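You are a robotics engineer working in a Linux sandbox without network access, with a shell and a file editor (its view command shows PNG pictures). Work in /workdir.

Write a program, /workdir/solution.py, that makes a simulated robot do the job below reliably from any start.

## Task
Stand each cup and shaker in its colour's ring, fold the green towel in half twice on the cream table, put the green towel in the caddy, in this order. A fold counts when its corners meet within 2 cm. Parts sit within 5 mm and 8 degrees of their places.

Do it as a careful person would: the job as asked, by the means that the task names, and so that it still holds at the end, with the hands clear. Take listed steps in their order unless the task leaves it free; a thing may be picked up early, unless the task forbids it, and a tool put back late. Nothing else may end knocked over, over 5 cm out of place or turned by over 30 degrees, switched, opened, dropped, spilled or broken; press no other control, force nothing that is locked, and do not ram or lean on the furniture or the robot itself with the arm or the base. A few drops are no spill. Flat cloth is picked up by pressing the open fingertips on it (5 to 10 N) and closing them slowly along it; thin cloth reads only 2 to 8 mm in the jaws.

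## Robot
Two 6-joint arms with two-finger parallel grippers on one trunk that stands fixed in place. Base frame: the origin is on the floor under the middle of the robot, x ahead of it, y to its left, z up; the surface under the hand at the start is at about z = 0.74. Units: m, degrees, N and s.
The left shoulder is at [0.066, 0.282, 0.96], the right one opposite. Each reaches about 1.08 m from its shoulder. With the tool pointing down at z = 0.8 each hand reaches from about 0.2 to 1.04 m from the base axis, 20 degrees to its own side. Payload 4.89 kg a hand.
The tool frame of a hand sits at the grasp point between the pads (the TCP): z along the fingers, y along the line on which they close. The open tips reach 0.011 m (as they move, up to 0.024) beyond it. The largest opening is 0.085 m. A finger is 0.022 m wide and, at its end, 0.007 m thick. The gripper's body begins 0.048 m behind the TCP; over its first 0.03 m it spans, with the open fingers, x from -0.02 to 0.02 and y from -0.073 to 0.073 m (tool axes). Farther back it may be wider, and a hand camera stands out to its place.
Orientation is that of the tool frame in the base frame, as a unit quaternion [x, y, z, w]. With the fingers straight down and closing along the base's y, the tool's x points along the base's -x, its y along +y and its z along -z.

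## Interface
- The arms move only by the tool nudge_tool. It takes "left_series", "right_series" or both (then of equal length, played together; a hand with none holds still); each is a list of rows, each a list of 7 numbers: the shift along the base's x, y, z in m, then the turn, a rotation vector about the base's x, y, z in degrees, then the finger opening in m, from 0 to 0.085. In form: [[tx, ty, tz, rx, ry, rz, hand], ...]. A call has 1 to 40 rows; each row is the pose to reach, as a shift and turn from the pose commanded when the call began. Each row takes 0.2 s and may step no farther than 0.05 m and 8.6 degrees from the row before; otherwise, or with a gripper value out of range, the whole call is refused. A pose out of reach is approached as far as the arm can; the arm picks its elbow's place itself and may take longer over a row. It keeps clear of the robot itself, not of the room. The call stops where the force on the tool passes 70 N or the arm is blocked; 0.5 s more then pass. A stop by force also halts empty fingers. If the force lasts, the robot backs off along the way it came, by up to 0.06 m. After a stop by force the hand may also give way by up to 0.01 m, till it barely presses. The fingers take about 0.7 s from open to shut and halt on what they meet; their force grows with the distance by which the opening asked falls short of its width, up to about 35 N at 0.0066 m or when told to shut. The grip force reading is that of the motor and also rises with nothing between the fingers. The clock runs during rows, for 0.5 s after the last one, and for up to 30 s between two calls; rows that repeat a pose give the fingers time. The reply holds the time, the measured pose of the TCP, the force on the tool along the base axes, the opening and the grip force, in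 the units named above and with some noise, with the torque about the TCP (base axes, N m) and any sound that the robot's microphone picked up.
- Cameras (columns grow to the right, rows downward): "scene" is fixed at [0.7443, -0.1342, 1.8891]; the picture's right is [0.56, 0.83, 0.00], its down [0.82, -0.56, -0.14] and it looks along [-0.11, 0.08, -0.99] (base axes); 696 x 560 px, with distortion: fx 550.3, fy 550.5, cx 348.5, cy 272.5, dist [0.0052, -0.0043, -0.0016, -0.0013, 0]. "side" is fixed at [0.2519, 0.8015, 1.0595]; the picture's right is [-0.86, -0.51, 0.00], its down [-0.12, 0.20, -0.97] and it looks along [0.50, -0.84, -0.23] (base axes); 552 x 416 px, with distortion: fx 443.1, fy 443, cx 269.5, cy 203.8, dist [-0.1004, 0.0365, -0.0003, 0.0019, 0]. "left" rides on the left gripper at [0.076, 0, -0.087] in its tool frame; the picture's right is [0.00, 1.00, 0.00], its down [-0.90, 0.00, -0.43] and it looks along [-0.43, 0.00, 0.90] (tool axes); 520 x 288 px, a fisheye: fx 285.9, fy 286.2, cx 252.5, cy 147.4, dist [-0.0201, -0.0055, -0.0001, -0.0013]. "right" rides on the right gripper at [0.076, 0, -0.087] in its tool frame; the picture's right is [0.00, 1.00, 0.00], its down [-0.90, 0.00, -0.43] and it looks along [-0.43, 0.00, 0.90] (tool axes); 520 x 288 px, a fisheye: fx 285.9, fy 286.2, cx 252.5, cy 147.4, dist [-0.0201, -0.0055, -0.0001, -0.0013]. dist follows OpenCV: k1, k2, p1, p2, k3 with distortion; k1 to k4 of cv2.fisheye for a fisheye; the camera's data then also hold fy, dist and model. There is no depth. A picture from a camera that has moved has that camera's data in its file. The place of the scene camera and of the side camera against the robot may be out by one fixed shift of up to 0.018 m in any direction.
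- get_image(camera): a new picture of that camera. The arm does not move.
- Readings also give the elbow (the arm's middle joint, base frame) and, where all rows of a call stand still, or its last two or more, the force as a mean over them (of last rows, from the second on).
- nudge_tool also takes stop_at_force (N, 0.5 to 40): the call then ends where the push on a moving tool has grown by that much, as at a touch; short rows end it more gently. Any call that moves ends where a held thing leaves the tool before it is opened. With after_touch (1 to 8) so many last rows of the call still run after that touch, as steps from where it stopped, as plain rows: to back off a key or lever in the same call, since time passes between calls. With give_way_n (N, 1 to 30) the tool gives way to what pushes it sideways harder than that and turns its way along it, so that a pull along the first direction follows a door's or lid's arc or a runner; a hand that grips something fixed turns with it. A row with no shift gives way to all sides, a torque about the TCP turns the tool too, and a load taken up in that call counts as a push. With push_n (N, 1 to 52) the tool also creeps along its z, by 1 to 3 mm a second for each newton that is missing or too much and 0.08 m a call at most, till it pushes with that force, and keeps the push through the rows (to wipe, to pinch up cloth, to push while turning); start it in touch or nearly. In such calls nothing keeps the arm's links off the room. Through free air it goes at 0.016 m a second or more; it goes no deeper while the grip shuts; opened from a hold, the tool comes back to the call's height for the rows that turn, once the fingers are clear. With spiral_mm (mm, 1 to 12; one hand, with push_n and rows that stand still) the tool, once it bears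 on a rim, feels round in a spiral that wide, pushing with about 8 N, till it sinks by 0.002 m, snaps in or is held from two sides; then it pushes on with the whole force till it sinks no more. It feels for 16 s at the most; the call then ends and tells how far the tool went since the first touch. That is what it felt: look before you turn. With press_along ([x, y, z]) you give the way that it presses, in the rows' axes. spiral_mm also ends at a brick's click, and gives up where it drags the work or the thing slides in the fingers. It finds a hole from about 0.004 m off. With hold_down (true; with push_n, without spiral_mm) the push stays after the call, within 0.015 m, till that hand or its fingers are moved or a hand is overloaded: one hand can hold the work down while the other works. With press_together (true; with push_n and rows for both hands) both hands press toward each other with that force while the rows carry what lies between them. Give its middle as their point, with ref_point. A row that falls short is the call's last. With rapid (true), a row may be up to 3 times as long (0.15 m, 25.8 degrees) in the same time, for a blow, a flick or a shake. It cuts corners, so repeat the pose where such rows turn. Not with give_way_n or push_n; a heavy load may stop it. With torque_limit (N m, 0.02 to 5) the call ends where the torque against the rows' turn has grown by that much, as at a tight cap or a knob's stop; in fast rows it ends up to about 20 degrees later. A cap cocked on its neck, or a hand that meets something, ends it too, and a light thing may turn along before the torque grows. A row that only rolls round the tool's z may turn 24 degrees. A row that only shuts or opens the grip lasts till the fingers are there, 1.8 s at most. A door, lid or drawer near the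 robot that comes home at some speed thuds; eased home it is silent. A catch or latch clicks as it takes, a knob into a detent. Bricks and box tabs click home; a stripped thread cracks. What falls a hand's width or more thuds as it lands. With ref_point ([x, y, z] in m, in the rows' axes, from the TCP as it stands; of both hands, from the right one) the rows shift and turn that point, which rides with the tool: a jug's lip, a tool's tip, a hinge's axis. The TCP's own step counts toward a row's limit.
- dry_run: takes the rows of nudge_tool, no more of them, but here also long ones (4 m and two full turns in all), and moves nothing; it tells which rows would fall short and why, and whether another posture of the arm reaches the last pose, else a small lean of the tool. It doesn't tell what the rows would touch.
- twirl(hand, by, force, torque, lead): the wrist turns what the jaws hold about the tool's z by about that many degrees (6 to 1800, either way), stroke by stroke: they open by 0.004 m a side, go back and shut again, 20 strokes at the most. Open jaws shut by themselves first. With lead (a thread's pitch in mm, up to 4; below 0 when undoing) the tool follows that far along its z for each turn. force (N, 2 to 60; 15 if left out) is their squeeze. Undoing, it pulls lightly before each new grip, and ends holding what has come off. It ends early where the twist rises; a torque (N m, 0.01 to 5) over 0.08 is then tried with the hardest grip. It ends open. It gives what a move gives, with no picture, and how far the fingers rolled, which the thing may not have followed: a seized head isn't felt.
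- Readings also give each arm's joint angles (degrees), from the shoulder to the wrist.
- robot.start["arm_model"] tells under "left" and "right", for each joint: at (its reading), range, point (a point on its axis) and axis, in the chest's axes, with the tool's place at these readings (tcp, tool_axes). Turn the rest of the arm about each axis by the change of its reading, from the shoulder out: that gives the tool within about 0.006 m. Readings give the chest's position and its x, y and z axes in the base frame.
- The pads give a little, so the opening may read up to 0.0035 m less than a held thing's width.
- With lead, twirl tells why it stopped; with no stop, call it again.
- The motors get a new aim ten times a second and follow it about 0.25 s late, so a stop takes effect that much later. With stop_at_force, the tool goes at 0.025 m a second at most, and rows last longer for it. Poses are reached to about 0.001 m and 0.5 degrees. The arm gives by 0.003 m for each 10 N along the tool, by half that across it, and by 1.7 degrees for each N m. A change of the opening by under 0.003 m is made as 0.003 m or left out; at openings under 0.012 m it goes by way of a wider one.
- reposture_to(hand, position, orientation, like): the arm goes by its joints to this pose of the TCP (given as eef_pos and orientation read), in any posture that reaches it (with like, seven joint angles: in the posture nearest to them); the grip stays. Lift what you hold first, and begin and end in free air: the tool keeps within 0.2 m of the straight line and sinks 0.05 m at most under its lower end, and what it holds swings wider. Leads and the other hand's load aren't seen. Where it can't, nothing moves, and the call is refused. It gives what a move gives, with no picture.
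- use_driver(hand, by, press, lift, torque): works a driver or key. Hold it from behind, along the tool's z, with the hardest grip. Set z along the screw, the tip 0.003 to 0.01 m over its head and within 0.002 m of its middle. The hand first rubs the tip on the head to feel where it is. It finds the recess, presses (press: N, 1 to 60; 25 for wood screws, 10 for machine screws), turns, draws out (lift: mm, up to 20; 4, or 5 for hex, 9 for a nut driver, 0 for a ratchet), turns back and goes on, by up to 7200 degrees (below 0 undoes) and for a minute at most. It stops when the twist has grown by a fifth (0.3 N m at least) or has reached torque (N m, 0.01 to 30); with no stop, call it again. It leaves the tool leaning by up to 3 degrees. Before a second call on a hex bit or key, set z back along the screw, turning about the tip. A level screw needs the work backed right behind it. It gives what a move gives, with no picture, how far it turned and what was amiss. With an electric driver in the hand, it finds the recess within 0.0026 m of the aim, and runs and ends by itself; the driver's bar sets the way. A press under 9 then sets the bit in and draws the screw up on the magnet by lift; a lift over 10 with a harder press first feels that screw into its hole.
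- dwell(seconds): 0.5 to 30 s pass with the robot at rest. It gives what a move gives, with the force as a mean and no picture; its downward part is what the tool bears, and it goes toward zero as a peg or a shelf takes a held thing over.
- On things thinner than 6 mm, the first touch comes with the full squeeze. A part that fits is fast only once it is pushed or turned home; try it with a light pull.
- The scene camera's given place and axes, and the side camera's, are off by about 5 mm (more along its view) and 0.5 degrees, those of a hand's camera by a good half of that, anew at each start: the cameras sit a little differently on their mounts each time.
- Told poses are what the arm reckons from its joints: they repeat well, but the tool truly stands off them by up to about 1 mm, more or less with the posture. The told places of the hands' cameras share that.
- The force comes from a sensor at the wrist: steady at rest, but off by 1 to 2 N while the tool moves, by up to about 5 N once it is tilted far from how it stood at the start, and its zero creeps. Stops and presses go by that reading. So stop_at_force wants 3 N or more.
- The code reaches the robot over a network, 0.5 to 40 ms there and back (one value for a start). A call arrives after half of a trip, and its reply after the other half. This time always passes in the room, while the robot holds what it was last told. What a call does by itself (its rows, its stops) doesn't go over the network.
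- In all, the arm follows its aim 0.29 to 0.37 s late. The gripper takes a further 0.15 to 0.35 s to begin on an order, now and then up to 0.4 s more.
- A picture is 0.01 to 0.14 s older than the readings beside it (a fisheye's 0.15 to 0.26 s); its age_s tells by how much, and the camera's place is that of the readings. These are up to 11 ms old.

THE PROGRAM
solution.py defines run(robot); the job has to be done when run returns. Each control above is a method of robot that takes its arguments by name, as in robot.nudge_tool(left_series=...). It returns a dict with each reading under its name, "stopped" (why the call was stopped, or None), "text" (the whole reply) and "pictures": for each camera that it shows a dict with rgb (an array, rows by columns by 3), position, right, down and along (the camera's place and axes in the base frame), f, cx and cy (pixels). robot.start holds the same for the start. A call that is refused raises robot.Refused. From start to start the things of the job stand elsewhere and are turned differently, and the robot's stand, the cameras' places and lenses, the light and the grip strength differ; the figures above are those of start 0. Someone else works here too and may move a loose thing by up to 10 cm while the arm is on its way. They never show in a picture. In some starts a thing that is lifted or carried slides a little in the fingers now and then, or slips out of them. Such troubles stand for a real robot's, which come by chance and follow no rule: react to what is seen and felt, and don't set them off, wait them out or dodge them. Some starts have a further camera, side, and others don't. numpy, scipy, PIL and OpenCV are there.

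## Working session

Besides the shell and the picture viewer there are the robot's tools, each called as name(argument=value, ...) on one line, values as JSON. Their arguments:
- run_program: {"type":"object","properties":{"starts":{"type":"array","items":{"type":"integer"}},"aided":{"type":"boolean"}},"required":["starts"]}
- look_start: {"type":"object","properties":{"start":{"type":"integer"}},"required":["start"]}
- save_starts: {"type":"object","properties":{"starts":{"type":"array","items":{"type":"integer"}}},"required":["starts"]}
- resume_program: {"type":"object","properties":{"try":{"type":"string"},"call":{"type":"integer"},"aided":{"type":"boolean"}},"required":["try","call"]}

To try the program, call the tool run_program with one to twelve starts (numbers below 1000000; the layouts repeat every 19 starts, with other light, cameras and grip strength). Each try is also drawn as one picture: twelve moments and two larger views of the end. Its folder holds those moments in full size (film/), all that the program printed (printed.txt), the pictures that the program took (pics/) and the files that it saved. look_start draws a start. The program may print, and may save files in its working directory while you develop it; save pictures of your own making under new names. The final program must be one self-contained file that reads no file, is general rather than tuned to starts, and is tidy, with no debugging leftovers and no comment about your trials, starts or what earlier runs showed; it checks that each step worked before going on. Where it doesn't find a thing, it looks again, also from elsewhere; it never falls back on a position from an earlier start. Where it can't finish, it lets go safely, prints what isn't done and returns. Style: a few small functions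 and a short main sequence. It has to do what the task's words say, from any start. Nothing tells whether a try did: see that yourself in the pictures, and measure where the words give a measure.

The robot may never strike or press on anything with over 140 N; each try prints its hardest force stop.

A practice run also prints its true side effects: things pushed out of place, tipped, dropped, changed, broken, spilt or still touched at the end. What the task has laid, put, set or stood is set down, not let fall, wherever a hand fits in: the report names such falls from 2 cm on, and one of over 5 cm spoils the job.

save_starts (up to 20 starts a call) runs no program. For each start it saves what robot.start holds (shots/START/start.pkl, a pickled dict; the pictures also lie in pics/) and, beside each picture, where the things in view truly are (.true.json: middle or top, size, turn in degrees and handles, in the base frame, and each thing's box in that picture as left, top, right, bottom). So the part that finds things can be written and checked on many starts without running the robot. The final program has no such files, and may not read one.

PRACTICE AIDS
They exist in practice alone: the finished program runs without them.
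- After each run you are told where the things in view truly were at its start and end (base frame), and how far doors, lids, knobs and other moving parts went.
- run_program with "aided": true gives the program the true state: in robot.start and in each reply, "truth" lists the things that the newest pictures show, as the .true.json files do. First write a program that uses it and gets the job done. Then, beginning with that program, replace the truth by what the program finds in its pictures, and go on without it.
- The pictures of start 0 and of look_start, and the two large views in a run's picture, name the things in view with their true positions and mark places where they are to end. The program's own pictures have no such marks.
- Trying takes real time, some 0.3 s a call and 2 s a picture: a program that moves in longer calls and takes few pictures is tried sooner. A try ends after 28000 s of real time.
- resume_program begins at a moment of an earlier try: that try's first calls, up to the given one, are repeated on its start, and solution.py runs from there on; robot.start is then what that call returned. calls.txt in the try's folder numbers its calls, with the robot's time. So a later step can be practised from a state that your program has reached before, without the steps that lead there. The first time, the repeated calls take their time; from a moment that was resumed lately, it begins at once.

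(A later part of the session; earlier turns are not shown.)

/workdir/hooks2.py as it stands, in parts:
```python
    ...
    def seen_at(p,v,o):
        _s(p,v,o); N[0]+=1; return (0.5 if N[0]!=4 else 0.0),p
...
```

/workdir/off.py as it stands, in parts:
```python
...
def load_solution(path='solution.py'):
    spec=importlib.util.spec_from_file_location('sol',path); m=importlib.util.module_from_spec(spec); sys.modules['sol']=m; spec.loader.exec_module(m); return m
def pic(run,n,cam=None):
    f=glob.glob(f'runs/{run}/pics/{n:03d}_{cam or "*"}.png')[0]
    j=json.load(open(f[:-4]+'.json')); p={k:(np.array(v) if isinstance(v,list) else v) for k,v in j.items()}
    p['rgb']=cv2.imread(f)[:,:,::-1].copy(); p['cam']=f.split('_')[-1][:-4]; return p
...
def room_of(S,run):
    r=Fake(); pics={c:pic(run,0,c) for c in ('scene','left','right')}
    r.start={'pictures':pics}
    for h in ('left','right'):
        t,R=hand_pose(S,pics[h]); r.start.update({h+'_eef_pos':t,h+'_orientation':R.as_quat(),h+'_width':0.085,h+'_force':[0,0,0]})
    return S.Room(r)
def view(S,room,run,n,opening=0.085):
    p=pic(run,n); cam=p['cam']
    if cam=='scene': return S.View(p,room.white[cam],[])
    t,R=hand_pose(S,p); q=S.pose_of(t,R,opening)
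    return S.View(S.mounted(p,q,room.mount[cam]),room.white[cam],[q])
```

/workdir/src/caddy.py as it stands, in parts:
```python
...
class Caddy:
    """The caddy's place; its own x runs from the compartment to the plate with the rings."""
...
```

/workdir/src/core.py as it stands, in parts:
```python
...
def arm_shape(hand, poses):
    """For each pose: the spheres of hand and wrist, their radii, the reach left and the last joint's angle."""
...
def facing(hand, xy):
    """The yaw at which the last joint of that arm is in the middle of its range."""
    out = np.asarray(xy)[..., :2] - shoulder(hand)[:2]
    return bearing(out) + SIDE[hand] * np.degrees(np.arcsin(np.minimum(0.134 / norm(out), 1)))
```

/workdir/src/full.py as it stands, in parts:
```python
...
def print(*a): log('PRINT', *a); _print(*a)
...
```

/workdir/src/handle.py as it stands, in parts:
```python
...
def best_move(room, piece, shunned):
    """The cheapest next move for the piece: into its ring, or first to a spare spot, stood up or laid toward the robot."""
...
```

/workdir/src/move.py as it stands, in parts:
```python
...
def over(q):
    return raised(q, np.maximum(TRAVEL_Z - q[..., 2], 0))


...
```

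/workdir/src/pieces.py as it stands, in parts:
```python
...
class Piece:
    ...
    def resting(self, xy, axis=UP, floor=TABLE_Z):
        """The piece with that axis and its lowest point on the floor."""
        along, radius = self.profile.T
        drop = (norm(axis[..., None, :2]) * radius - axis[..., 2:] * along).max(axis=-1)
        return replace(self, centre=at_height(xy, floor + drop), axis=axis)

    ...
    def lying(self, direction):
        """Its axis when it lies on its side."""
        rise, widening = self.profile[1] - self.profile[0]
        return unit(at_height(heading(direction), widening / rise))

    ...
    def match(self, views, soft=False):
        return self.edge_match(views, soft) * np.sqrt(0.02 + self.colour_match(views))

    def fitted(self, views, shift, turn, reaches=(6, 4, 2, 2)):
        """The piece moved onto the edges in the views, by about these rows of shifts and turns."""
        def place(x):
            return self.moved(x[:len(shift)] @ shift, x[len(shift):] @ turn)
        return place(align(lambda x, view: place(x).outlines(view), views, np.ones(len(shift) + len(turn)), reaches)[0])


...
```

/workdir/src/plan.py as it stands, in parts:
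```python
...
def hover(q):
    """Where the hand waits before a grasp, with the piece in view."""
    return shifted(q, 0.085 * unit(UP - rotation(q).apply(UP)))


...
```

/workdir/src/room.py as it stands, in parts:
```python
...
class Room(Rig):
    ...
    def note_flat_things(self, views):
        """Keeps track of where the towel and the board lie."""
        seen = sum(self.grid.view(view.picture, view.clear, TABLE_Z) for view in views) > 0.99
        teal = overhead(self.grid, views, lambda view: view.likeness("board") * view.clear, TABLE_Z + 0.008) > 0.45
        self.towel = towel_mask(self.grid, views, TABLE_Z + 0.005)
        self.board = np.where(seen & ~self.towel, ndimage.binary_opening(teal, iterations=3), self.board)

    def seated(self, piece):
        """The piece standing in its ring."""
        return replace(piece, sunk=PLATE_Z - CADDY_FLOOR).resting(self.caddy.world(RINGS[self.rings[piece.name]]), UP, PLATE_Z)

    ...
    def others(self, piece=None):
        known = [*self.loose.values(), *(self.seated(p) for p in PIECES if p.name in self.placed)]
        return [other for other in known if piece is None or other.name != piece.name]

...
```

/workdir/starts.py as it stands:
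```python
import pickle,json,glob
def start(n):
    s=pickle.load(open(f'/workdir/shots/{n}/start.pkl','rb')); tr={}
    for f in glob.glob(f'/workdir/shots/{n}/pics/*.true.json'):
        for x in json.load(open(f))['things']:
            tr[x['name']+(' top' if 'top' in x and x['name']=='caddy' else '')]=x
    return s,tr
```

```bash
cd /workdir && for r in 031 032; do for d in $(ls -d runs/${r}_start*); do grep -E "^(RATCHET|STATE 2)" $d/log.txt | sed 's/, / /g' | awk -v d=${d#runs/} '/RATCHET/{if(p)print p; p=d" "$0} /STATE 2/{if(p){sub(/.*true/,"true");print p" => "$0; p=""}} END{if(p)print p}' | sed 's/RATCHET//; s/ z .*//' | cut -c1-190; done; done; cat src/exp19.py | sed -n 15,48p
```

```text
031_start140  30 left inset [13 13] off [0 0] first [3.9 5.1] [18 19 18 18] second [4.3 5.1] [18 21 18 19] => true [7 14 14 4 7 17]
031_start140  44 left inset [6 9] off [-6 2] first [2.7 3.9] [19 22 21 20] second [3.9 3.9] [24 39 26 36]
031_start141  44 left inset [11 8] off [-3 0] first [4.8 3.7] [18 18 18 18] second [6.1 3.7] [20 39 22 36] => true [7 20 23 7 6 27]
031_start142  30 left+right inset [6 8] off [0 -1] first [2.4 5.6] [19 21 18 18] second [3.6 5.2] [25 34 18 35] => true [17 9 10 20 11 26]
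031_start143  44 left+right inset [11 7] off [1 -3] first [2.8 3.7] [19 19 18 18] second [3.1 5.3] [35 36 33 36] => true [28 20 14 14 34 15]
031_start144  30 left inset [6 11] off [3 1] first [3.2 3.6] [18 20 18 20] second [9.7 3.6] [28 32 26 32] => true [28 14 20 30 11 42]
031_start146  30 left+right inset [8 10] off [-1 -1] first [2.7 3.6] [17 21 16 21] second [4.4 2.4] [22 36 16 37] => true [10 15 21 16 10 29]
031_start147  44 left+right inset [13 9] off [1 1] first [4.7 3.9] [18 17 18 17] second [4.3 4.7] [37 33 36 34] => true [10 5 9 3 10 8]
031_start148  30 left inset [8 10] off [3 1] first [4.3 4.1] [20 18 19 18] second [4.8 4.1] [38 32 36 33] => true [11 5 11 8 14 5]
031_start149  44 left inset [5 4] off [-3 10] first [3.2 2.3] [26 20 25 18] second [4.3 2.3] [38 37 38 34]
031_start150  30 left+right inset [11 10] off [-4 0] first [4.8 4.8] [18 20 18 18] second [4.0 4.4] [33 26 33 25] => true [25 5 22 1 25 6]
031_start150  44 left+right inset [6 4] off [-8 1] first [2.3 3.2] [17 21 17 19] second [4.4 4.0] [35 40 35 35]
031_start151  44 left+right inset [8 9] off [-5 4] first [2.4 2.0] [16 21 8 8] second [4.1 2.7] [32 38 13 16] => true [21 55 4 36 56 20]
032_start152  70 inset [9 9] off [0 2] first [4.0 4.4] [33 35 25 35] => true [40 5 14 36 11 39]
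032_start152  78 inset [7 11] off [0 1] first [5.2 4.0] [36 35 37 34] => true [10 9 10 6 16 4]
032_start154  70 inset [10 4] off [3 -11] first [4.5 6.4] [37 31 33 19] => true [18 49 19 42 47 8]
032_start154  78 inset [12 9] off [-7 5] first [4.5 3.5] [29 38 25 25]
032_start156  70 inset [12 9] off [-2 0] first [4.3 4.3] [33 36 34 37] => true [10 9 4 7 6 11]
032_start157  78 inset [16 18] off [2 2] first [4.4 6.3] [30 30 21 32] => true [47 6 7 44 5 49]
032_start158  70 inset [1 9] off [-12 2] first [10.0 4.4] [27 21 24 21] => true [201 122 88 43 182 130]
032_start159  78 inset [6 8] off [0 1] first [4.3 4.7] [23 35 21 36] => true [21 8 32 44 28 45]
032_start160  70 inset [9 13] off [-3 -1] first [7.5 6.0] [28 34 27 34] => true [25 9 6 19 11 23]
032_start161  78 inset [9 10] off [-1 -5] first [4.3 4.8] [34 16 30 10] => true [5 27 23 49 49 24]
032_start161  70 inset [4 8] off [-5 3] first [10.8 4.0] [29 23 27 21] => true [164 66 72 40 128 96]
032_start162  70 inset [10 12] off [-5 -4] first [4.0 4.7] [29 37 24 38] => true [22 12 5 12 13 23]
032_start163  78 inset [11 10] off [0 2] first [5.2 6.5] [35 36 35 34] => true [6 9 22 21 25 17]
def fold(room, outline, folds):
    FOLDS[0] = folds
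    try: return _fold(room, outline, folds)
    finally: FOLDS[0] = None
_pinch = pinch
def pinch(room, P):
    if FOLDS[0] != 1: return _pinch(room, P)
    A = START % 2 == 0
    if A: P = dict(P, left=replace(P['left'], opening=0.044))
    c0 = tc3(room)[:, :2]; n = heading(315); low, top = [sorted(e, key=lambda i: c0[i] @ across(n)) for e in LAYERS]
    u = unit(c0[top[1]] - c0[top[0]]); n = -across(u)
    def state():
        room.pictures('scene', 'left'); c = tc3(room)[:, :2]
        return [round(1e3 * room.width(h), 1) for h in HANDS], np.ravel([mm((c[e] - c0[e]) @ u * (1, -1)) for e in (top, low)]).tolist()
    def again(w):
        room.go('left', raised(room.at['left'], -0.007)); nip(room, dict(left=replace(room.pinches['left'], opening=w)), 0.009); return ['>', mm(w), *state()]
    _pinch(room, P); out = list(state())
    if A:
        out += again(0.018)
        if room.width('left') < 0.0033: out += again(0.021)
        if room.width('left') < 0.0033: out += again(0.054)
    else: out += again(0.054)
    p = P['left'].xy
    log('RATCHET', mm(P['left'].opening), 'inset', mm([(p - c0[e].mean(0)) @ n for e in (top, low)]), 'off', mm([(p - c0[e].mean(0)) @ u for e in (top, low)]), *out)
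def put_towel_away(room):
    tag('T')
    for attempt in range(3):
        try:
            outline = lay_out(room)
            for folds in (0, 1):
                outline = fold(room, outline, folds)
                check_fold(outline, folds + 1, 0.1)
            return
        except Mishap as e: print('Trying again:', e); let_go_of_towel(room)
```

```bash
cd /workdir && cat src/dev.py src/full.py src/only.py | cut -c1-260; sed -n 1,14p src/exp19.py | cut -c1-250; grep -v "^CALL" runs/035_start170/log.txt | sed -n 1,40p | cut -c1-220
```

```text
# ---- development only
import time, pickle, builtins
_LOG = open('log.txt', 'a')
_T0 = time.time()
def log(*a):
    _LOG.write(' '.join(str(np.round(x, 4).tolist()) if isinstance(x, (np.ndarray, float)) else str(x) for x in a) + '\n'); _LOG.flush()
class Spy:
    def __init__(s, robot):
        s.r = robot; s.start = robot.start; s.Refused = robot.Refused; s.n = 0; s.truth = {}; s.last = robot.start
        s.note(robot.start)
    def note(s, o):
        for x in o.get('truth', []) or []:
            s.truth[x['name'] + (' top' if 'top' in x and x['name'] == 'caddy' else '')] = x
    def __getattr__(s, name):
        f = getattr(s.r, name)
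        def call(**kw):
            t = time.time(); s.n += 1
            o = f(**kw); s.note(o)
            if name == 'get_image':
                p = dict(o['pictures'][kw['camera']]); p['rgb'] = cv2.imencode('.png', p['rgb'][:, :, ::-1])[1]
                with open('shots.pkl', 'ab') as fh:
                    pickle.dump(dict(n=s.n, cam=kw['camera'], pic=p, truth=o.get('truth'), read={k: v for k, v in s.last.items() if k not in ('pictures', 'text', 'truth')}, tag=TAG[0]), fh)
                tw = [x for x in o.get('truth') or [] if 'own_corners' in x]
                log('#%d' % s.n, 'pic', kw['camera'], TAG[0], *([tw[0]['own_corners'], tw[0]['lies_open']] if tw and ('towel' in TAG[0] or TAG[0].startswith('T')) else []))
            elif 't' in o:
                s.last = o
                hs = [h for h in HANDS if h + '_series' in kw] or HANDS
                log('#%d' % s.n, name[:5], 't=%.1f real=%.0f' % (o['t'], time.time() - _T0), {k: v for k, v in kw.items() if 'series' not in k} or '', (o['stopped'] or '')[:90],
                    *['| %s %s F%s w%.4f' % (h[0], o[h + '_eef_pos'], o[h + '_force'], o[h + '_width']) for h in hs], *[l for l in o['text'].split('\n') if 'sound' in l or 'heard' in l])
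            return o
        return call
TAG = ['']
def tag(t):
    TAG[0] = t; log('==', t)

import os, functools, traceback
START = int(os.getcwd().split('start')[-1].split('_')[0]) if 'start' in os.getcwd() else 0
def _short(x):
    if isinstance(x, (np.ndarray, float)): return str(np.round(x, 3).tolist())
    if isinstance(x, dict): return '{' + ', '.join(f'{k}: {_short(v)}' for k, v in x.items()) + '}'
    if isinstance(x, (list, tuple)): return '(' + ', '.join(map(_short, x)) + ')'
    if type(x).__name__ == 'Piece': return f'{x.name} {_short(x.centre)} {_short(x.axis)}'
    return str(x) if isinstance(x, (str, int, bool, type(None))) else ''
def trace(*names):
    for name in names:
        def wrap_(f, name=name):
            def g(*a, **k):
                old = TAG[0]; TAG[0] = old + '/' + name; log('==', TAG[0], *map(_short, a), _short(k) if k else '')
                try:
                    r = f(*a, **k)
                    if r is not None and _short(r): log('=>', name, _short(r))
                    return r
                except Exception as e:
                    log('!!', name, type(e).__name__, e); raise
                finally: TAG[0] = old
            return g
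        globals()[name] = wrap_(globals()[name])
def NOTE(*a): log('NOTE', *a)

# ---- logging of a whole run (development only)
def mm(x): return np.round(1e3 * np.asarray(x)).astype(int).tolist()
def tc3(room): return np.array(room.robot.truth['green towel']['own_corners']) if 'green towel' in room.robot.truth else np.zeros((4, 3))
def apart(c): return mm([norm(c[i] - c[j]) for i, j in ((0, 1), (2, 3), (0, 3), (1, 2), (0, 2), (1, 3))])
class Enough(Exception): pass
ROOM = []; CUT = [4300]
_print = print
def print(*a): log('PRINT', *a); _print(*a)
_init = Room.__init__
def init(s, robot):
    _init(s, Spy(robot)); ROOM.append(s); pickle.dump((s.table, s.white, s.mount), open('room.pkl', 'wb'))
Room.__init__ = init
_look = Room.look
def look(s, *c):
    if time.time() - _T0 > CUT[0]: raise Enough()
    return _look(s, *c)
Room.look = look
_flaws = Outline.flaws
def flaws(s, long, short):
    r = _flaws(s, long, short); c = tc3(ROOM[0])
    log('STATE', [x[0] for x in SIZES].index(long), TAG[0].split('/')[-1], 'area %.2f' % (s.area / long / short), *map(mm, r), 'true', apart(c), 'z', mm(c[:, 2] - 0.741)); return r
Outline.flaws = flaws
_turn = turn_abreast
def turn_abreast(room, goal):
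    _turn(room, goal)
    if TAG[0].endswith('/fold'):
        room.pictures('scene'); c = tc3(room); m = (room.at['left'][:3] + room.at['right'][:3]) / 2
        way = bearing(room.at['left'] - room.at['right']) - 90
        log('NOTE hang', [mm(np.append(turned(p[:2] - m[:2], -way), p[2] - m[2])) for p in c])
_release = release
def release(room, hands, *a):
    if TAG[0].endswith('/fold'):
        room.pictures('scene', *HANDS); c = tc3(room); m = (room.at['left'][:2] + room.at['right'][:2]) / 2; way = bearing(room.at['left'] - room.at['right']) - 90
        log('NOTE laid', [mm(np.append(turned(p[:2] - m, -way), p[2] - 0.741)) for p in c], np.round(room.at['left'][3:5]), np.round(room.at['right'][3:5]))
    _release(room, hands, *a)
_stretch = stretch
def stretch(room, *a):
    r = _stretch(room, *a); room.pictures('scene'); c = tc3(room)
    log('NOTE span', r, *[mm(norm(c - room.at[h][:3])) for h in HANDS]); return r
trace('pinch', 'find_towel', 'pinch_a_tip', 'take_tail', 'take_diagonal', 'take_short_edge', 'lay_flat', 'turn_over', 'fold', 'stow', 'check_stowed', 'let_go_of_towel',
      'move_piece', 'take', 'look_closely', 'insert', 'bring', 'look_in_hand', 'set_down', 'put_aside', 'locate_pieces', 'locate_caddy', 'check_rings')
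_stand, _away, _run = stand_pieces, put_towel_away, run
def stand_pieces(room):
    tag('P'); _stand(room); log('PIECES DONE')
_note = Room.note
def note(s, p):
    _note(s, p); log('NOTED', _short(p), p.name in s.placed)
Room.note = note
def put_towel_away(room):
    tag('T'); _away(room); log('TOWEL DONE', apart(tc3(room)), mm(tc3(room) - tc3(room).mean(0)))
def run(robot):
    try: _run(robot); AFTER(ROOM[0])
    except Enough: log('ENOUGH')
def AFTER(room): pass

def stand_pieces(room):
    tag('P'); room.overview(); locate_caddy(room)
def check_rings(room): pass
_outline_in = outline_in
def outline_in(room, views, *a):
    t = room.robot.truth.get('herb shaker')
    if t:
        c = np.array(t['centre']); P = [Piece('green', 'cup', c + d, UP) for d in (0.004 * UP, -0.004 * UP)] if c[2] > 0.775 else [Piece('green', 'cup', c, a) for a in np.eye(3)[:2]]
        views = [v.without([p.cloud() for p in P]) for v in views]
    return _outline_in(room, views, *a)

CUT[0] = 1650
trace('unroll')
_flat = lies_flat
def lies_flat(outline, gap):
    r = _flat(outline, gap); near, far = outline.ends(); c = tc3(ROOM[0])
    log('STATE 0', bool(r), 'gaps', mm(outline.gaps(np.vstack([near, far]))), 'w', mm([norm(a - b) - SHORT for a, b in (near, near + LONG / 2 * unit(far - near))]), 'len', mm(norm(far - near) - LONG), 'true', apart(c), 'z', mm(c[:, 2] - 0.741)); retu
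LAYERS = []; FOLDS = [None]; COUNT = [0]
_turn2 = turn_abreast
def turn_abreast(room, goal):
    _turn2(room, goal)
    if TAG[0].endswith('/fold') and FOLDS[0] == 0:
        c = tc3(room); LAYERS[:] = sorted(([0, 3], [1, 2]), key=lambda e: -c[e, :2].mean(0) @ heading(315))
_fold = fold
== P
#1 nudge t=3.1 real=3   | l [0.4201, 0.4033, 0.9999] F[-0.1, -0.6, 0.7] w0.0853 | r [0.4196, -0.3963, 0.9994] F[0.3, 0.0, -0.5] w0.0853
#2 dwell t=4.1 real=4 {'seconds': 0.5}  | l [0.4204, 0.4033, 0.9999] F[0.0, -1.1, 0.6] w0.0853 | r [0.4196, -0.3963, 0.9993] F[0.3, 0.3, -0.5] w0.0853
#3 pic scene P
== P/locate_caddy  
#4 dwell t=5.2 real=6 {'seconds': 0.5}  | l [0.4204, 0.4033, 0.9999] F[0.0, -1.0, 0.1] w0.0853 | r [0.4196, -0.3963, 0.9993] F[0.4, 0.1, -0.5] w0.0853
#5 pic scene P/locate_caddy
#6 nudge t=9.1 real=12   | r [0.8241, -0.4419, 1.0137] F[-0.6, 0.0, -0.4] w0.0853
#7 dwell t=10.1 real=13 {'seconds': 0.5}  | l [0.4203, 0.4033, 0.9999] F[-0.2, -0.5, 0.9] w0.0853 | r [0.824, -0.4419, 1.0138] F[-0.5, 0.1, -0.3] w0.0853
#8 pic right P/locate_caddy
== T
== T/find_towel  
#9 nudge t=13.6 real=18   | r [0.42, -0.3958, 1.0004] F[0.0, 0.0, -0.3] w0.0853
#10 dwell t=14.6 real=20 {'seconds': 0.5}  | l [0.4203, 0.4034, 0.9999] F[-0.4, -0.3, 0.4] w0.0853 | r [0.42, -0.3958, 1.0002] F[0.1, -0.4, -0.4] w0.0853
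#11 pic scene T/find_towel [[0.798, 0.041, 0.766], [0.796, -0.101, 0.743], [0.74, -0.065, 0.791], [0.712, 0.144, 0.741]] 0.23
#12 nudge t=18.8 real=26   | l [0.7429, 0.1762, 1.0596] F[-0.1, -0.5, 0.3] w0.0853 | r [0.7428, -0.1635, 1.06] F[-0.7, 0.1, 0.1] w0.0853
#13 dwell t=19.9 real=27 {'seconds': 0.5}  | l [0.7426, 0.1763, 1.0598] F[0.2, -0.1, 0.4] w0.0853 | r [0.7424, -0.1634, 1.0603] F[-0.6, -0.1, -0.2] w0.0853
#14 pic left T/find_towel [[0.798, 0.041, 0.766], [0.796, -0.101, 0.743], [0.74, -0.065, 0.791], [0.712, 0.144, 0.741]] 0.23
#15 pic right T/find_towel [[0.798, 0.041, 0.766], [0.796, -0.101, 0.743], [0.74, -0.065, 0.791], [0.712, 0.144, 0.741]] 0.23
== T/pinch_a_tip   
#16 nudge t=24.6 real=37   | l [0.4201, 0.4039, 0.9999] F[0.0, -0.3, -0.2] w0.0853
== T/pinch_a_tip/pinch  {right: } 
#17 nudge t=26.9 real=39   | r [0.7095, -0.0685, 0.9012] F[-0.4, 0.4, -0.2] w0.0525
#18 nudge t=28.6 real=45   | r [0.7083, -0.0684, 0.7858] F[-0.5, -0.2, 0.2] w0.0525
#19 nudge t=30.6 real=54 {'stop_at_force': 5} stopped in row 6 (right hand): the force on the tool changed by as much as was asked; the  | r [0.7098, -0.0681, 0.7643] F[-0.8, 0.0, 2.3] w0.0525
#20 nudge t=31.6 real=58   | r [0.7094, -0.0685, 0.7639] F[-0.8, -0.3, 4.5] w0.0525
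#21 nudge t=32.5 real=61   | r [0.7095, -0.0685, 0.7639] F[-0.8, 0.0, 4.6] w0.0525
#22 nudge t=33.4 real=66   | r [0.7101, -0.0684, 0.7635] F[-0.5, -0.4, 5.9] w0.0527
#23 nudge t=36.8 real=94   | r [0.7107, -0.0682, 0.768] F[1.0, 0.3, 8.6] w0.0088
#24 nudge t=37.7 real=101   | r [0.7088, -0.0686, 0.7787] F[-0.7, -0.4, -0.5] w0.0027
== T/take_diagonal  
== T/take_diagonal/take_tail  right 
#25 nudge t=41.6 real=118   | l [0.4219, 0.3889, 1.0005] F[-0.5, -0.6, 0.6] w0.0853
#26 nudge t=43.9 real=133   | r [0.7091, -0.0688, 1.1502] F[-0.1, -0.1, -0.3] w0.0027
#27 nudge t=46.8 real=148   | r [0.4219, 0.0358, 1.3144] F[-0.6, -0.1, -0.4] w0.0027
#28 nudge t=51.9 real=169   | r [0.4224, -0.4817, 0.9649] F[-0.1, -0.5, -0.4] w0.0027
#29 nudge t=54.0 real=176   | l [0.4218, 0.139, 1.06] F[0.6, -0.5, 0.3] w0.0853
#30 dwell t=55.0 real=179 {'seconds': 0.5}  | l [0.422, 0.1391, 1.06] F[0.3, 0.0, 0.3] w0.0853 | r [0.4224, -0.4814, 0.965] F[0.2, -0.2, 0.0] w0.0027
#31 pic left T/take_diagonal/take_tail [[0.429, -0.093, 0.741], [0.412, -0.435, 0.741], [0.423, -0.471, 0.941], [0.344, -0.143, 0.741]] 0.37
== T/take_diagonal/take_tail/pinch  {left: } 
```

```bash
cd /workdir && python3 - <<'EOF'
import glob,re,ast,numpy as np,collections
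ok=[];bad=[];slips=collections.Counter(); n=0
for f in sorted(glob.glob('runs/0[23][0-9]_start*/log.txt')):
    r=int(f[5:8])
    if r<27: continue
    n+=1
    w={}; tagl=''; first=True
    for l in open(f):
        for h,x in re.findall(r'\| ([lr]) \[[^\]]*\] F\[[^\]]*\] w([\d.]+)',l): w[h]=float(x)*1e3
        if l.startswith('== '): tagl=l.split()[1]
        if l.startswith('NOTE span') and 'take_diagonal' in tagl:
            m=re.match(r'NOTE span ([\d.]+) (\[.*?\]) (\[.*?\])',l); s=float(m[1]); a,b=ast.literal_eval(m[2]),ast.literal_eval(m[3])
            (ok if s>0.458 else bad).append((f[5:17],s,w['l'],w['r'],sorted(a)[:2],sorted(b)[:2]))
        if l.startswith('PRINT Try'): slips[(l.strip()[20:],tagl)]+=1
print(n,len(ok),len(bad))
print(np.round(np.quantile([x for o in ok for x in o[2:4]],[0.05,.25,.5,.75,.9,.95]),1))
for b in bad: print(b[0],b[1],'w %.1f %.1f'%b[2:4],b[4],b[5])
for k,v in slips.most_common(): print(v,k)
EOF
```

```text
Traceback (most recent call last):
  File "<stdin>", line 12, in <module>
TypeError: 'NoneType' object is not subscriptable
```

```bash
cd /workdir && python3 - <<'EOF'
import glob,re,ast,numpy as np,collections
ok=[];bad=[];slips=collections.Counter(); n=0
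for f in sorted(glob.glob('runs/0[23][0-9]_start*/log.txt')):
    r=int(f[5:8])
    if r<27: continue
    n+=1
    w={}; tagl=''; last=''
    for l in open(f):
        for h,x in re.findall(r'\| ([lr]) \[[^\]]*\] F\[[^\]]*\] w([\d.]+)',l): w[h]=float(x)*1e3
        if l.startswith('== '): tagl=l.split()[1]
        m=re.match(r'NOTE span ([\d.]+) (\[.*?\]) (\[.*?\])',l)
        if m and 'take_diagonal' in tagl:
            s=float(m[1]); a,b=ast.literal_eval(m[2]),ast.literal_eval(m[3])
            (ok if s>0.458 else bad).append((f[5:17],s,w['l'],w['r'],sorted(a)[:2],sorted(b)[:2]))
        if l.startswith('PRINT Try'): slips[(l.strip()[20:],tagl)]+=1
print(n,len(ok),len(bad))
print(np.round(np.quantile([x for o in ok for x in o[2:4]],[0.05,.25,.5,.75,.9,.95]),1))
for b in bad: print(b[0],b[1],'w %.1f %.1f'%b[2:4],b[4],b[5])
for k,v in slips.most_common(): print(v,k)
EOF
```

```text
84 130 55
[1.5 2.  2.4 2.9 3.6 4.1]
028_start59/ 0.4158 w 2.8 3.2 [51, 246] [31, 290]
028_start64/ 0.3696 w 3.6 3.3 [207, 220] [37, 45]
028_start64/ 0.4025 w 2.4 2.1 [202, 257] [52, 171]
028_start69/ 0.3703 w 2.9 2.3 [36, 43] [202, 263]
028_start69/ 0.3908 w 2.9 2.3 [20, 34] [200, 263]
028_start69/ 0.3947 w 2.9 3.2 [20, 34] [185, 283]
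028_start69/ 0.4196 w 2.0 3.6 [34, 80] [184, 278]
028_start70/ 0.3762 w 3.1 3.9 [26, 26] [203, 224]
028_start71/ 0.4304 w 2.7 4.5 [70, 247] [52, 194]
028_start73/ 0.3981 w 4.4 2.9 [146, 154] [10, 285]
028_start73/ 0.4295 w 4.4 3.5 [148, 156] [41, 296]
028_start73/ 0.4257 w 4.4 3.3 [96, 97] [41, 296]
028_start73/ 0.4445 w 4.4 4.4 [90, 92] [22, 261]
029_start108 0.3583 w 3.2 12.4 [58, 218] [169, 264]
029_start113 0.3868 w 6.7 1.9 [44, 162] [49, 287]
029_start90/ 0.4325 w 2.7 2.0 [59, 246] [96, 218]
029_start90/ 0.4538 w 3.2 2.0 [45, 243] [95, 221]
030_start115 0.3504 w 2.4 4.4 [40, 289] [33, 187]
030_start130 0.3081 w 4.8 2.9 [63, 116] [80, 258]
030_start130 0.4149 w 2.4 2.9 [52, 282] [80, 248]
031_start141 0.2861 w 4.4 2.4 [41, 44] [83, 290]
031_start141 0.4539 w 2.7 2.4 [38, 302] [89, 272]
031_start142 0.3634 w 3.6 3.2 [26, 40] [197, 236]
031_start142 0.3473 w 2.8 3.6 [66, 68] [174, 237]
031_start142 0.3297 w 2.8 2.8 [67, 69] [191, 236]
031_start143 0.4494 w 2.5 1.5 [42, 279] [47, 231]
031_start143 0.4223 w 6.8 1.9 [78, 134] [51, 247]
031_start143 0.3945 w 6.8 1.9 [79, 133] [58, 241]
031_start144 0.3243 w 3.2 4.1 [36, 40] [147, 212]
031_start144 0.3445 w 2.0 4.1 [55, 139] [153, 209]
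031_start145 0.3603 w 3.6 2.3 [63, 167] [73, 238]
031_start145 0.3641 w 3.6 4.8 [64, 168] [44, 187]
031_start146 0.3346 w 4.4 3.6 [141, 146] [38, 42]
031_start146 0.3137 w 4.4 3.6 [138, 151] [54, 287]
031_start147 0.3623 w 3.1 3.5 [37, 38] [201, 220]
031_start147 0.3596 w 3.1 3.5 [19, 284] [208, 228]
031_start148 0.3552 w 2.9 2.4 [182, 248] [47, 52]
031_start148 0.3386 w 3.1 2.4 [153, 243] [41, 61]
031_start148 0.313 w 3.6 2.4 [56, 235] [53, 64]
031_start150 0.3562 w 2.7 3.6 [50, 52] [201, 213]
031_start150 0.3532 w 2.3 3.6 [48, 238] [195, 226]
032_start153 0.3991 w 1.7 2.0 [185, 216] [47, 282]
032_start155 0.3021 w 2.8 2.4 [75, 298] [134, 223]
032_start155 0.4454 w 2.8 2.0 [77, 270] [63, 297]
032_start158 0.3958 w 2.0 2.0 [94, 238] [41, 235]
032_start158 0.4525 w 2.0 4.0 [90, 240] [35, 242]
032_start158 0.3062 w 2.4 3.2 [159, 285] [74, 147]
032_start159 0.2799 w 4.7 2.8 [35, 41] [59, 265]
032_start159 0.4309 w 2.5 2.8 [31, 299] [63, 262]
032_start160 0.3728 w 2.5 2.7 [41, 44] [173, 235]
032_start160 0.3876 w 1.5 2.7 [11, 259] [188, 229]
032_start162 0.345 w 3.6 2.9 [32, 43] [142, 264]
032_start162 0.3609 w 2.5 2.9 [97, 98] [127, 283]
035_start170 0.4368 w 2.1 2.7 [34, 109] [26, 246]
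035_start170 0.4426 w 2.1 3.6 [35, 112] [37, 255]
32 ("the towel's corners do not meet", 'T/fold/pinch')
14 ('the towel does not come to lie flat', 'T/turn_over/lay_flat')
5 ('the towel slipped', 'T/take_short_edge/pinch')
3 ('the towel lies in a heap', 'T/turn_over')
2 ('the yellow cup is not where it was', 'P/move_piece/look_closely')
2 ('the towel is not in view', 'T/take_diagonal/take_tail')
2 ('the purple shaker is not where it was', 'P/move_piece/look_closely')
2 ('the towel is tangled', 'T/take_diagonal/take_tail/pinch')
1 ('the arm was stopped on its way', 'P/move_piece')
1 ('the orange cup is not where it was', 'P/move_piece/look_closely')
1 ('the arms were stopped on their way', 'T/take_short_edge/pinch')
1 ('the red cup is not where it was', 'P/move_piece/look_closely')
1 ('the towel slipped', 'T/take_diagonal/take_tail')
1 ('the towel slipped', 'T/take_short_edge')
1 ('the towel slipped', 'T/take_diagonal/take_tail/pinch')
1 ('the towel lies in a heap', 'T/unroll')
```

```bash
cd /workdir && for f in $(grep -l "towel slipped" runs/0{27,28,29,30,31,32,35}_start*/log.txt); do echo "## $f"; grep -B5 -m1 "PRINT Trying again: the towel slipped" $f | grep -E "^#" | tail -3 | sed 's/F\[[^]]*\]//g; s/real=[0-9]*//' | cut -c1-230; grep -A400 -m1 "PRINT Trying again: the towel slipped" $f | grep -E "^(NOTE span|PRINT|STATE 2|ENOUGH)" | sed 's/, / /g' | cut -c1-110 | tail -n +2 | head -7; done
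```

```text
## runs/028_start59/log.txt
#699 nudge t=1410.6    | r [0.6408, -0.0538, 0.7775]  w0.0028
#700 nudge t=1411.9    | l [0.4303, 0.1376, 0.8804]  w0.0008 | r [0.6412, -0.0534, 0.88]  w0.0028
#701 nudge t=1414.2    | l [0.5002, 0.0167, 0.9993]  w0.0004 | r [0.4999, -0.2254, 0.9994]  w0.0028
NOTE span 0.4158 [246 446 324 51] [381 31 290 429]
ENOUGH
## runs/028_start69/log.txt
#318 nudge t=624.6    | l [0.43, 0.1813, 0.8799]  w0.0013 | r [0.6392, 0.0098, 0.8806]  w0.0029
#319 nudge t=627.7    | l [0.4998, 0.0652, 0.9999]  w0.0013 | r [0.4995, -0.1771, 1.0003]  w0.0029
#320 nudge t=630.4  {'stop_at_force': 3} stopped in row 11 (left hand): the force on the tool changed by as much as was asked; the  | l [0.5002, 0.0887, 0.9997]  w0.0004 | r [0.5003, -0.2009, 1.0006]  w0.0029
NOTE span 0.4735 [268 515 424 39] [406 54 260 511]
NOTE span 0.264 [281 438 354 40] [53 278 301 300]
STATE 2 fold area 1.18 [8 39 40 6] [-34 71 8 60] true [207 210 8 13 209 207] z [8 5 6 4]
PRINT Trying again: the towel's corners do not meet
NOTE span 0.4736 [25 445 516 282] [496 262 42 385]
NOTE span 0.3035 [24 392 494 313] [319 313 282 57]
STATE 2 fold area 1.03 [5 11 3 7] [-4 3 -4 16] true [16 32 16 8 23 26] z [1 1 1 16]
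## runs/029_start108/log.txt
#62 nudge t=121.5    | l [0.466, 0.1378, 0.9055]  w0.0012 | r [0.6809, -0.0385, 0.9052]  w0.0024
#63 nudge t=124.5    | l [0.4199, -0.0446, 1.2495]  w0.0008 | r [0.4198, -0.2872, 1.2497]  w0.0024
#64 nudge t=127.2  {'stop_at_force': 3} stopped in row 11 (left hand): the held thing left the tool; the commanded pose is now the | l [0.4199, -0.0146, 1.2499]  w0.0000 | r [0.42, -0.3174, 1.25]  w0.0024
NOTE span 0.3583 [58 263 218 257] [409 333 169 264]
NOTE span 0.4716 [59 390 514 257] [523 286 42 353]
NOTE span 0.2615 [57 394 511 264] [304 492 434 35]
PRINT Trying again: the towel's corners do not meet
NOTE span 0.4736 [42 438 538 266] [514 250 95 434]
ENOUGH
## runs/030_start115/log.txt
#57 nudge t=111.0    | l [0.4297, 0.2272, 0.905]  w0.0012 | r [0.6312, 0.0542, 0.9056]  w0.0024
#58 nudge t=114.2    | l [0.4202, 0.111, 1.2493]  w0.0008 | r [0.4201, -0.1308, 1.2495]  w0.0024
#59 nudge t=117.1  {'stop_at_force': 3} stopped in row 11 (left hand): the held thing left the tool; the commanded pose is now the | l [0.42, 0.1412, 1.2504]  w0.0000 | r [0.4201, -0.1614, 1.2497]  w0.0024
NOTE span 0.3504 [321 289 40 310] [33 187 388 290]
NOTE span 0.4736 [514 267 40 399] [40 415 511 287]
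NOTE span 0.2785 [518 290 40 396] [432 56 315 505]
ENOUGH
## runs/030_start130/log.txt
#25 nudge t=44.3    | r [0.4501, -0.4497, 1.001]  w0.0852
#26 nudge t=46.5    | l [0.6939, 0.1799, 1.1507]  w0.0012
#27 nudge t=48.7   stopped in row 8 (left hand): the held thing left the tool; the commanded pose is now the  | l [0.4573, 0.0044, 1.3249]  w0.0000
NOTE span 0.3081 [268 346 116 63] [258 80 314 354]
NOTE span 0.4149 [282 448 334 52] [248 80 287 459]
NOTE span 0.4737 [269 518 398 51] [415 55 279 517]
NOTE span 0.2758 [290 536 450 51] [51 431 525 304]
## runs/031_start142/log.txt
#45 pic scene T/take_diagonal [[0.434, 0.128, 0.741], [0.453, -0.226, 0.916], [0.416, -0.019, 0.741], [0.454, 0.323, 0.945]] 0.2
#46 nudge t=81.3   stopped in row 8 (right hand): the held thing left the tool; the commanded pose is now the | l [0.7912, 0.2786, 1.0638]  w0.0020 | r [0.791, -0.1956, 1.065]  w0.0000
NOTE span 0.473 [414 57 285 513] [279 511 390 43]
NOTE span 0.2825 [456 60 301 525] [522 307 55 415]
STATE 2 T area 1.03 [14 6 9 6] [-1 10 -7 12] true [17 9 10 20 11 26] z [0 0 8 3]
NOTE span 0.3634 [328 323 26 40] [236 197 369 360]
NOTE span 0.3473 [285 180 68 66] [237 174 370 349]
NOTE span 0.3297 [284 336 69 67] [236 191 349 336]
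ENOUGH
## runs/031_start145/log.txt
#187 nudge t=379.5    | l [0.4575, 0.3586, 0.9633]  w0.0032 | r [0.4308, 0.0098, 0.8507]  w0.0029
#188 nudge t=381.8    | l [0.4583, 0.1133, 0.97]  w0.0032 | r [0.4582, -0.2366, 0.9698]  w0.0029
#189 nudge t=386.6  {'stop_at_force': 3} stopped in row 21 (right hand): the held thing left the tool; the commanded pose is now th | l [0.4587, 0.1764, 0.9702]  w0.0032 | r [0.4588, -0.2984, 0.9692]  w0.0000
NOTE span 0.3603 [167 358 395 63] [384 238 73 386]
NOTE span 0.3641 [168 400 406 64] [318 187 44 396]
ENOUGH
## runs/032_start153/log.txt
#59 nudge t=106.9    | l [0.4302, 0.2294, 0.9054]  w0.0013 | r [0.6323, 0.0543, 0.904]  w0.0023
#60 nudge t=110.0    | l [0.4199, 0.1133, 1.2494]  w0.0007 | r [0.4201, -0.1292, 1.2497]  w0.0023
#61 nudge t=112.8  {'stop_at_force': 3} stopped in row 11 (left hand): the force on the tool changed by as much as was asked; the  | l [0.4208, 0.1382, 1.2492]  w0.0000 | r [0.42, -0.154, 1.2496]  w0.0023
NOTE span 0.3991 [216 438 322 185] [421 47 282 456]
NOTE span 0.4742 [209 514 385 41] [436 48 281 513]
NOTE span 0.2708 [441 291 53 421] [424 47 286 503]
ENOUGH
```

```bash
cd /workdir && cat > t_197.py <<'EOF'
from off import *
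from dataclasses import replace
S=load_solution()
run='036_start197'; room=room_of(S,run)
room.caddy=S.Caddy(np.array([0.648,-0.372]),0.0)
room.rings={p.name:i for p,i in zip(S.PIECES,(0,1,2,3,7,6,5,4))}
room.placed={p.name for p in S.PIECES if p.colour!='black'}
room.note_flat_things([view(S,room,run,284)])
b=[p for p in S.PIECES if p.colour=='black'][0]
b=b.resting(np.array([0.621,-0.304]),b.lying(208),0.746); room.loose[b.name]=b
sh=[]
np.set_printoptions(precision=3,suppress=True,linewidth=200)
for i in range(7):
    c,h,p,g,t,l=S.best_move(room,b,sh); sh.append(t)
    print(round(c,2),h,'goal',g.centre,g.axis,'take',t,'leave',l, 'facing',round(S.facing(h,t[:2])), 'reach/roll',[np.round(x,3) for x in S.arm_shape(h,np.array([t,S.hover(t),S.over(S.hover(t))]))[2:]])
EOF
python3 t_197.py
```

```text
0.79 left goal [0.37  0.028 0.776] [0. 0. 1.] take [   0.602   -0.311    0.772  -45.794  -11.022 -145.778    0.054] leave [  0.36    0.033   0.796 -38.971  22.5   -30.      0.042] facing -45 reach/roll [array([0.062, 0.072, 0.068]), array([98.788, 95.977, 95.977])]
0.8 right goal [0.37  0.028 0.776] [0. 0. 1.] take [  0.605  -0.309   0.775 -33.317  -2.312  32.018   0.054] leave [ 0.38   0.038  0.793 42.426 42.426 45.     0.042] facing -2 reach/roll [array([0.496, 0.521, 0.51 ]), array([36.526, 37.073, 37.073])]
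1.09 left goal [0.37  0.028 0.776] [0. 0. 1.] take [   0.602   -0.311    0.772  -45.794  -11.022 -145.778    0.054] leave [  0.36    0.033   0.796 -38.971  22.5   -30.      0.042] facing -45 reach/roll [array([0.062, 0.072, 0.068]), array([98.788, 95.977, 95.977])]
1.1 right goal [0.37  0.028 0.776] [0. 0. 1.] take [  0.605  -0.309   0.775 -33.317  -2.312  32.018   0.054] leave [ 0.38   0.038  0.793 42.426 42.426 45.     0.042] facing -2 reach/roll [array([0.496, 0.521, 0.51 ]), array([36.526, 37.073, 37.073])]
1.39 left goal [0.37  0.028 0.776] [0. 0. 1.] take [   0.602   -0.311    0.772  -45.794  -11.022 -145.778    0.054] leave [  0.36    0.033   0.796 -38.971  22.5   -30.      0.042] facing -45 reach/roll [array([0.062, 0.072, 0.068]), array([98.788, 95.977, 95.977])]
1.4 right goal [0.37  0.028 0.776] [0. 0. 1.] take [  0.605  -0.309   0.775 -33.317  -2.312  32.018   0.054] leave [ 0.38   0.038  0.793 42.426 42.426 45.     0.042] facing -2 reach/roll [array([0.496, 0.521, 0.51 ]), array([36.526, 37.073, 37.073])]
1.61 right goal [0.37  0.028 0.756] [-1.     0.    -0.003] take [ 0.613 -0.308  0.777 -0.166 -0.088 28.     0.054] leave [ 0.361  0.028  0.771 -0.188 -0.     0.     0.042] facing -2 reach/roll [array([0.366, 0.347, 0.332]), array([30.357, 30.364, 30.364])]
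```

```bash
cd /workdir && cat > t_ring.py <<'EOF'
from off import *
import re
S=load_solution()
CAD={190:(0.704,-0.429),191:(0.705,-0.428),192:(0.654,-0.529),193:(0.703,-0.528),194:(0.704,-0.529),195:(0.701,-0.426),196:(0.7,-0.576),197:(0.648,-0.372),198:(0.695,-0.426),199:(0.659,-0.373),200:(0.652,-0.378),201:(0.753,-0.375)}
np.set_printoptions(precision=2,suppress=True,linewidth=220)
for s in map(int,sys.argv[1:]):
    run=f'036_start{s}'; room=room_of(S,run)
    room.rings={p.name:i for p,i in zip(S.PIECES,(0,1,2,3,7,6,5,4))}
    fs=sorted((int(f.split('/')[-1].split('_')[0]),f.split('_')[-1][:-4]) for f in glob.glob(f'runs/{run}/pics/*.png'))
    groups=[]
    for i in range(len(fs)-4):
        if fs[i][1]=='scene' and all(f[1]=='right' for f in fs[i+1:i+5]):
            z=[pic(run,f[0])['position'][2] for f in fs[i+1:i+5]]
            if max(z[1:])<1.08 and min(z)>1.0: groups.append([f[0] for f in fs[i+1:i+5]])
    if s==197: groups=groups[:2]
    for g in [[6,6]]+groups:
        room.placed={p.name for p in S.PIECES} if g[0]!=6 else set()
        vs=[view(S,room,run,n) for n in g]
        room.caddy,ag=S.Caddy(np.array(CAD[s]),0.0).fitted([vs[0]])
        J=[];M=[];C=[]
        for p in S.PIECES:
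            q=room.seated(p); J.append(S.seen_at(q,vs[1:],room.others(p))[0]); M.append(max(S.seen_at(q,[v],room.others(p))[0] for v in vs[1:]))
        print(s,g[0],'off',np.round(1e3*(room.caddy.centre-CAD[s])),'joint',np.array(J),'best',np.array(M),flush=True)
EOF
(python3 t_ring.py 190 191 192 193 194 195 > v/r1.txt 2>&1 &) ; python3 t_ring.py 196 197 198 199 200 201 > v/r2.txt 2>&1; sleep 3; cat v/r1.txt v/r2.txt
```

```text
Traceback (most recent call last):
  File "/workdir/t_ring.py", line 18, in <module>
    vs=[view(S,room,run,n) for n in g]
        ~~~~^^^^^^^^^^^^^^
  File "/workdir/off.py", line 23, in view
    p=pic(run,n); cam=p['cam']
  File "/workdir/off.py", line 5, in pic
    f=glob.glob(f'runs/{run}/pics/{n:03d}_{cam or "*"}.png')[0]
      ~~~~~~~~~~~~~~~~~~~~~~~~~~~~~~~~~~~~~~~~~~~~~~~~~~~~~~^^^
IndexError: list index out of range
196 6 off [ 1. -6.] joint [0.02 0.02 0.02 0.01 0.   0.09 0.08 0.  ] best [0.02 0.02 0.02 0.01 0.   0.09 0.08 0.  ]
196 86 off [ 0. -4.] joint [0.02 0.35 0.01 0.32 0.   0.   0.   0.02] best [0.09 0.34 0.02 0.29 0.01 0.02 0.08 0.06]
196 304 off [-2. -3.] joint [0.38 0.41 0.36 0.33 0.22 0.22 0.19 0.14] best [0.28 0.39 0.38 0.26 0.21 0.2  0.2  0.17]
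196 1152 off [-2. -3.] joint [0.39 0.37 0.34 0.3  0.21 0.21 0.19 0.12] best [0.28 0.38 0.39 0.23 0.2  0.2  0.21 0.17]
197 6 off [ 6. -5.] joint [0.02 0.02 0.01 0.   0.01 0.   0.11 0.12] best [0.02 0.02 0.01 0.   0.01 0.   0.11 0.12]
197 253 off [1. 1.] joint [0.46 0.47 0.47 0.34 0.27 0.32 0.03 0.22] best [0.35 0.4  0.35 0.25 0.18 0.2  0.13 0.19]
197 287 off [1. 1.] joint [0.46 0.47 0.48 0.34 0.25 0.32 0.03 0.22] best [0.32 0.41 0.35 0.25 0.18 0.21 0.14 0.19]
198 6 off [ 6. -3.] joint [0.02 0.03 0.03 0.01 0.   0.11 0.09 0.07] best [0.02 0.03 0.03 0.01 0.   0.11 0.09 0.07]
198 318 off [-2.  1.] joint [0.43 0.41 0.42 0.37 0.28 0.23 0.25 0.18] best [0.34 0.43 0.4  0.3  0.18 0.19 0.22 0.18]
198 467 off [-3.  0.] joint [0.39 0.43 0.44 0.37 0.29 0.22 0.25 0.19] best [0.34 0.43 0.41 0.31 0.17 0.19 0.22 0.19]
199 6 off [-0. -1.] joint [0.03 0.03 0.03 0.02 0.01 0.12 0.09 0.05] best [0.03 0.03 0.03 0.02 0.01 0.12 0.09 0.05]
199 365 off [4. 5.] joint [0.25 0.3  0.26 0.24 0.14 0.11 0.11 0.07] best [0.26 0.39 0.36 0.26 0.17 0.19 0.21 0.14]
200 6 off [ 1. -2.] joint [0.01 0.01 0.01 0.01 0.   0.01 0.09 0.08] best [0.01 0.01 0.01 0.01 0.   0.01 0.09 0.08]
200 334 off [-1. -1.] joint [0.43 0.42 0.42 0.42 0.31 0.24 0.26 0.17] best [0.35 0.37 0.33 0.3  0.2  0.19 0.22 0.17]
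Traceback (most recent call last):
  File "/workdir/t_ring.py", line 18, in <module>
    vs=[view(S,room,run,n) for n in g]
        ~~~~^^^^^^^^^^^^^^
  File "/workdir/off.py", line 23, in view
    p=pic(run,n); cam=p['cam']
  File "/workdir/off.py", line 5, in pic
    f=glob.glob(f'runs/{run}/pics/{n:03d}_{cam or "*"}.png')[0]
      ~~~~~~~~~~~~~~~~~~~~~~~~~~~~~~~~~~~~~~~~~~~~~~~~~~~~~~^^^
IndexError: list index out of range
```

```bash
cd /workdir && sed -i 's/for g in \[\[6,6\]\]+groups:/for g in groups:/' t_ring.py && (python3 t_ring.py 190 191 192 > v/r1.txt 2>&1 &) ; python3 t_ring.py 193 194 195 201 > v/r2.txt 2>&1; sleep 2; cat v/r1.txt v/r2.txt | cut -d'b' -f1; cat t_fake.py | head -60; cat hooks5.py
```

```text
190 258 off [-2. -1.] joint [0.38 0.37 0.41 0.35 0.24 0.22 0.24 0.16] 
190 410 off [-2. -2.] joint [0.35 0.36 0.4  0.37 0.28 0.23 0.24 0.16] 
191 298 off [-3.  0.] joint [0.35 0.4  0.45 0.39 0.26 0.23 0.23 0.22] 
191 447 off [-2.  0.] joint [0.4  0.4  0.43 0.37 0.27 0.22 0.23 0.23] 
192 236 off [-2. -0.] joint [0.45 0.45 0.49 0.39 0.28 0.23 0.24 0.15] 
192 387 off [-1. -0.] joint [0.45 0.41 0.49 0.41 0.29 0.23 0.24 0.17] 
193 247 off [-1. -1.] joint [0.43 0.44 0.43 0.36 0.   0.02 0.25 0.14] 
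193 366 off [-2. -0.] joint [0.42 0.4  0.43 0.39 0.27 0.24 0.23 0.15] 
193 519 off [-2. -1.] joint [0.43 0.43 0.43 0.38 0.31 0.25 0.24 0.18] 
194 177 off [-1. -2.] joint [0.45 0.44 0.5  0.45 0.   0.22 0.   0.02] 
194 298 off [-1. -2.] joint [0.47 0.44 0.48 0.41 0.3  0.23 0.27 0.14] 
195 296 off [-3. -1.] joint [0.35 0.38 0.36 0.31 0.2  0.19 0.2  0.15] 
195 445 off [-3. -1.] joint [0.36 0.38 0.38 0.31 0.2  0.18 0.2  0.18] 
201 390 off [-1. -1.] joint [0.4  0.43 0.45 0.39 0.28 0.34 0.23 0.02] 
201 432 off [-2. -1.] joint [0.34 0.43 0.43 0.38 0.28 0.34 0.23 0.19] 
201 578 off [-1. -1.] joint [0.34 0.43 0.44 0.39 0.27 0.35 0.24 0.2 ] 
# kinematic stand-in for the robot: catches exceptions and impossible poses before a real try
import sys,os,numpy as np
from scipy.spatial.transform import Rotation as Rot
from starts import start
class Fake:
    class Refused(Exception): pass
    def __init__(s,n):
        s.start,tr=start(n); s.start['truth']=list(tr.values()); s.r={k:v for k,v in s.start.items() if k!='pictures'}; s.r['stopped']=None; s.r['text']=''; s.poses=[]
    def nudge_tool(s,**k):
        r=dict(s.r)
        for h in ('left','right'):
            rows=k.get(h+'_series')
            if rows:
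                rows=np.array(rows); assert len(rows)<=40 and np.isfinite(rows).all(); R=Rot.from_rotvec(np.vstack([[0,0,0],rows[:,3:6]]),degrees=True)
                assert np.degrees((R[1:]*R[:-1].inv()).magnitude()).max()<=8.6, 'turn'
                assert np.linalg.norm(np.diff(np.vstack([[0,0,0],rows[:,:3]]),axis=0),axis=1).max()<=(0.15 if k.get('rapid') else 0.05)
                r[h+'_eef_pos']=np.array(r[h+'_eef_pos'])+rows[-1,:3]; r[h+'_orientation']=(R[-1]*Rot.from_quat(r[h+'_orientation'])).as_quat(); r[h+'_width']=max(rows[-1,6],0.002); n=len(rows)
                s.poses.append((h,r[h+'_eef_pos'],r[h+'_orientation']))
        r['t']+=0.5+0.2*n; s.r=r; return r
    def dwell(s,seconds): return s.r
    def get_image(s,camera): return dict(pictures={camera:s.start['pictures'][camera]},truth=s.start['truth'])
if __name__=='__main__':
    n=int(sys.argv[1]); f=Fake(n); os.makedirs(f'/tmp/fake_start{n}',exist_ok=True); os.chdir(f'/tmp/fake_start{n}'); os.system('rm -f log.txt shots.pkl')
    g={'__name__':'sol'}; exec(compile(open('/workdir/solution.py').read(),'/workdir/solution.py','exec'),g)
    if len(sys.argv)>2: exec(sys.argv[2],g)
    g['run'](f)
exec(open('/workdir/hook0.py').read())
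def lay_out(room):
    room.robot.note=lambda o:None
    room.robot.truth['green towel']=dict(own_corners=at_height(np.array([0.55,0.0])+turned(np.array([(-0.118,0.166),(-0.119,0.166),(-0.119,-0.166),(-0.118,-0.166)]),315),0.741).tolist())
    return O(np.array([0.6,0.0]),(LONG-0.054,SHORT),0,room.table)
def look_at_towel(room,xy,hands=HANDS): return O(np.array([0.55,0.0]),SIZES[1],45,room.table)
```

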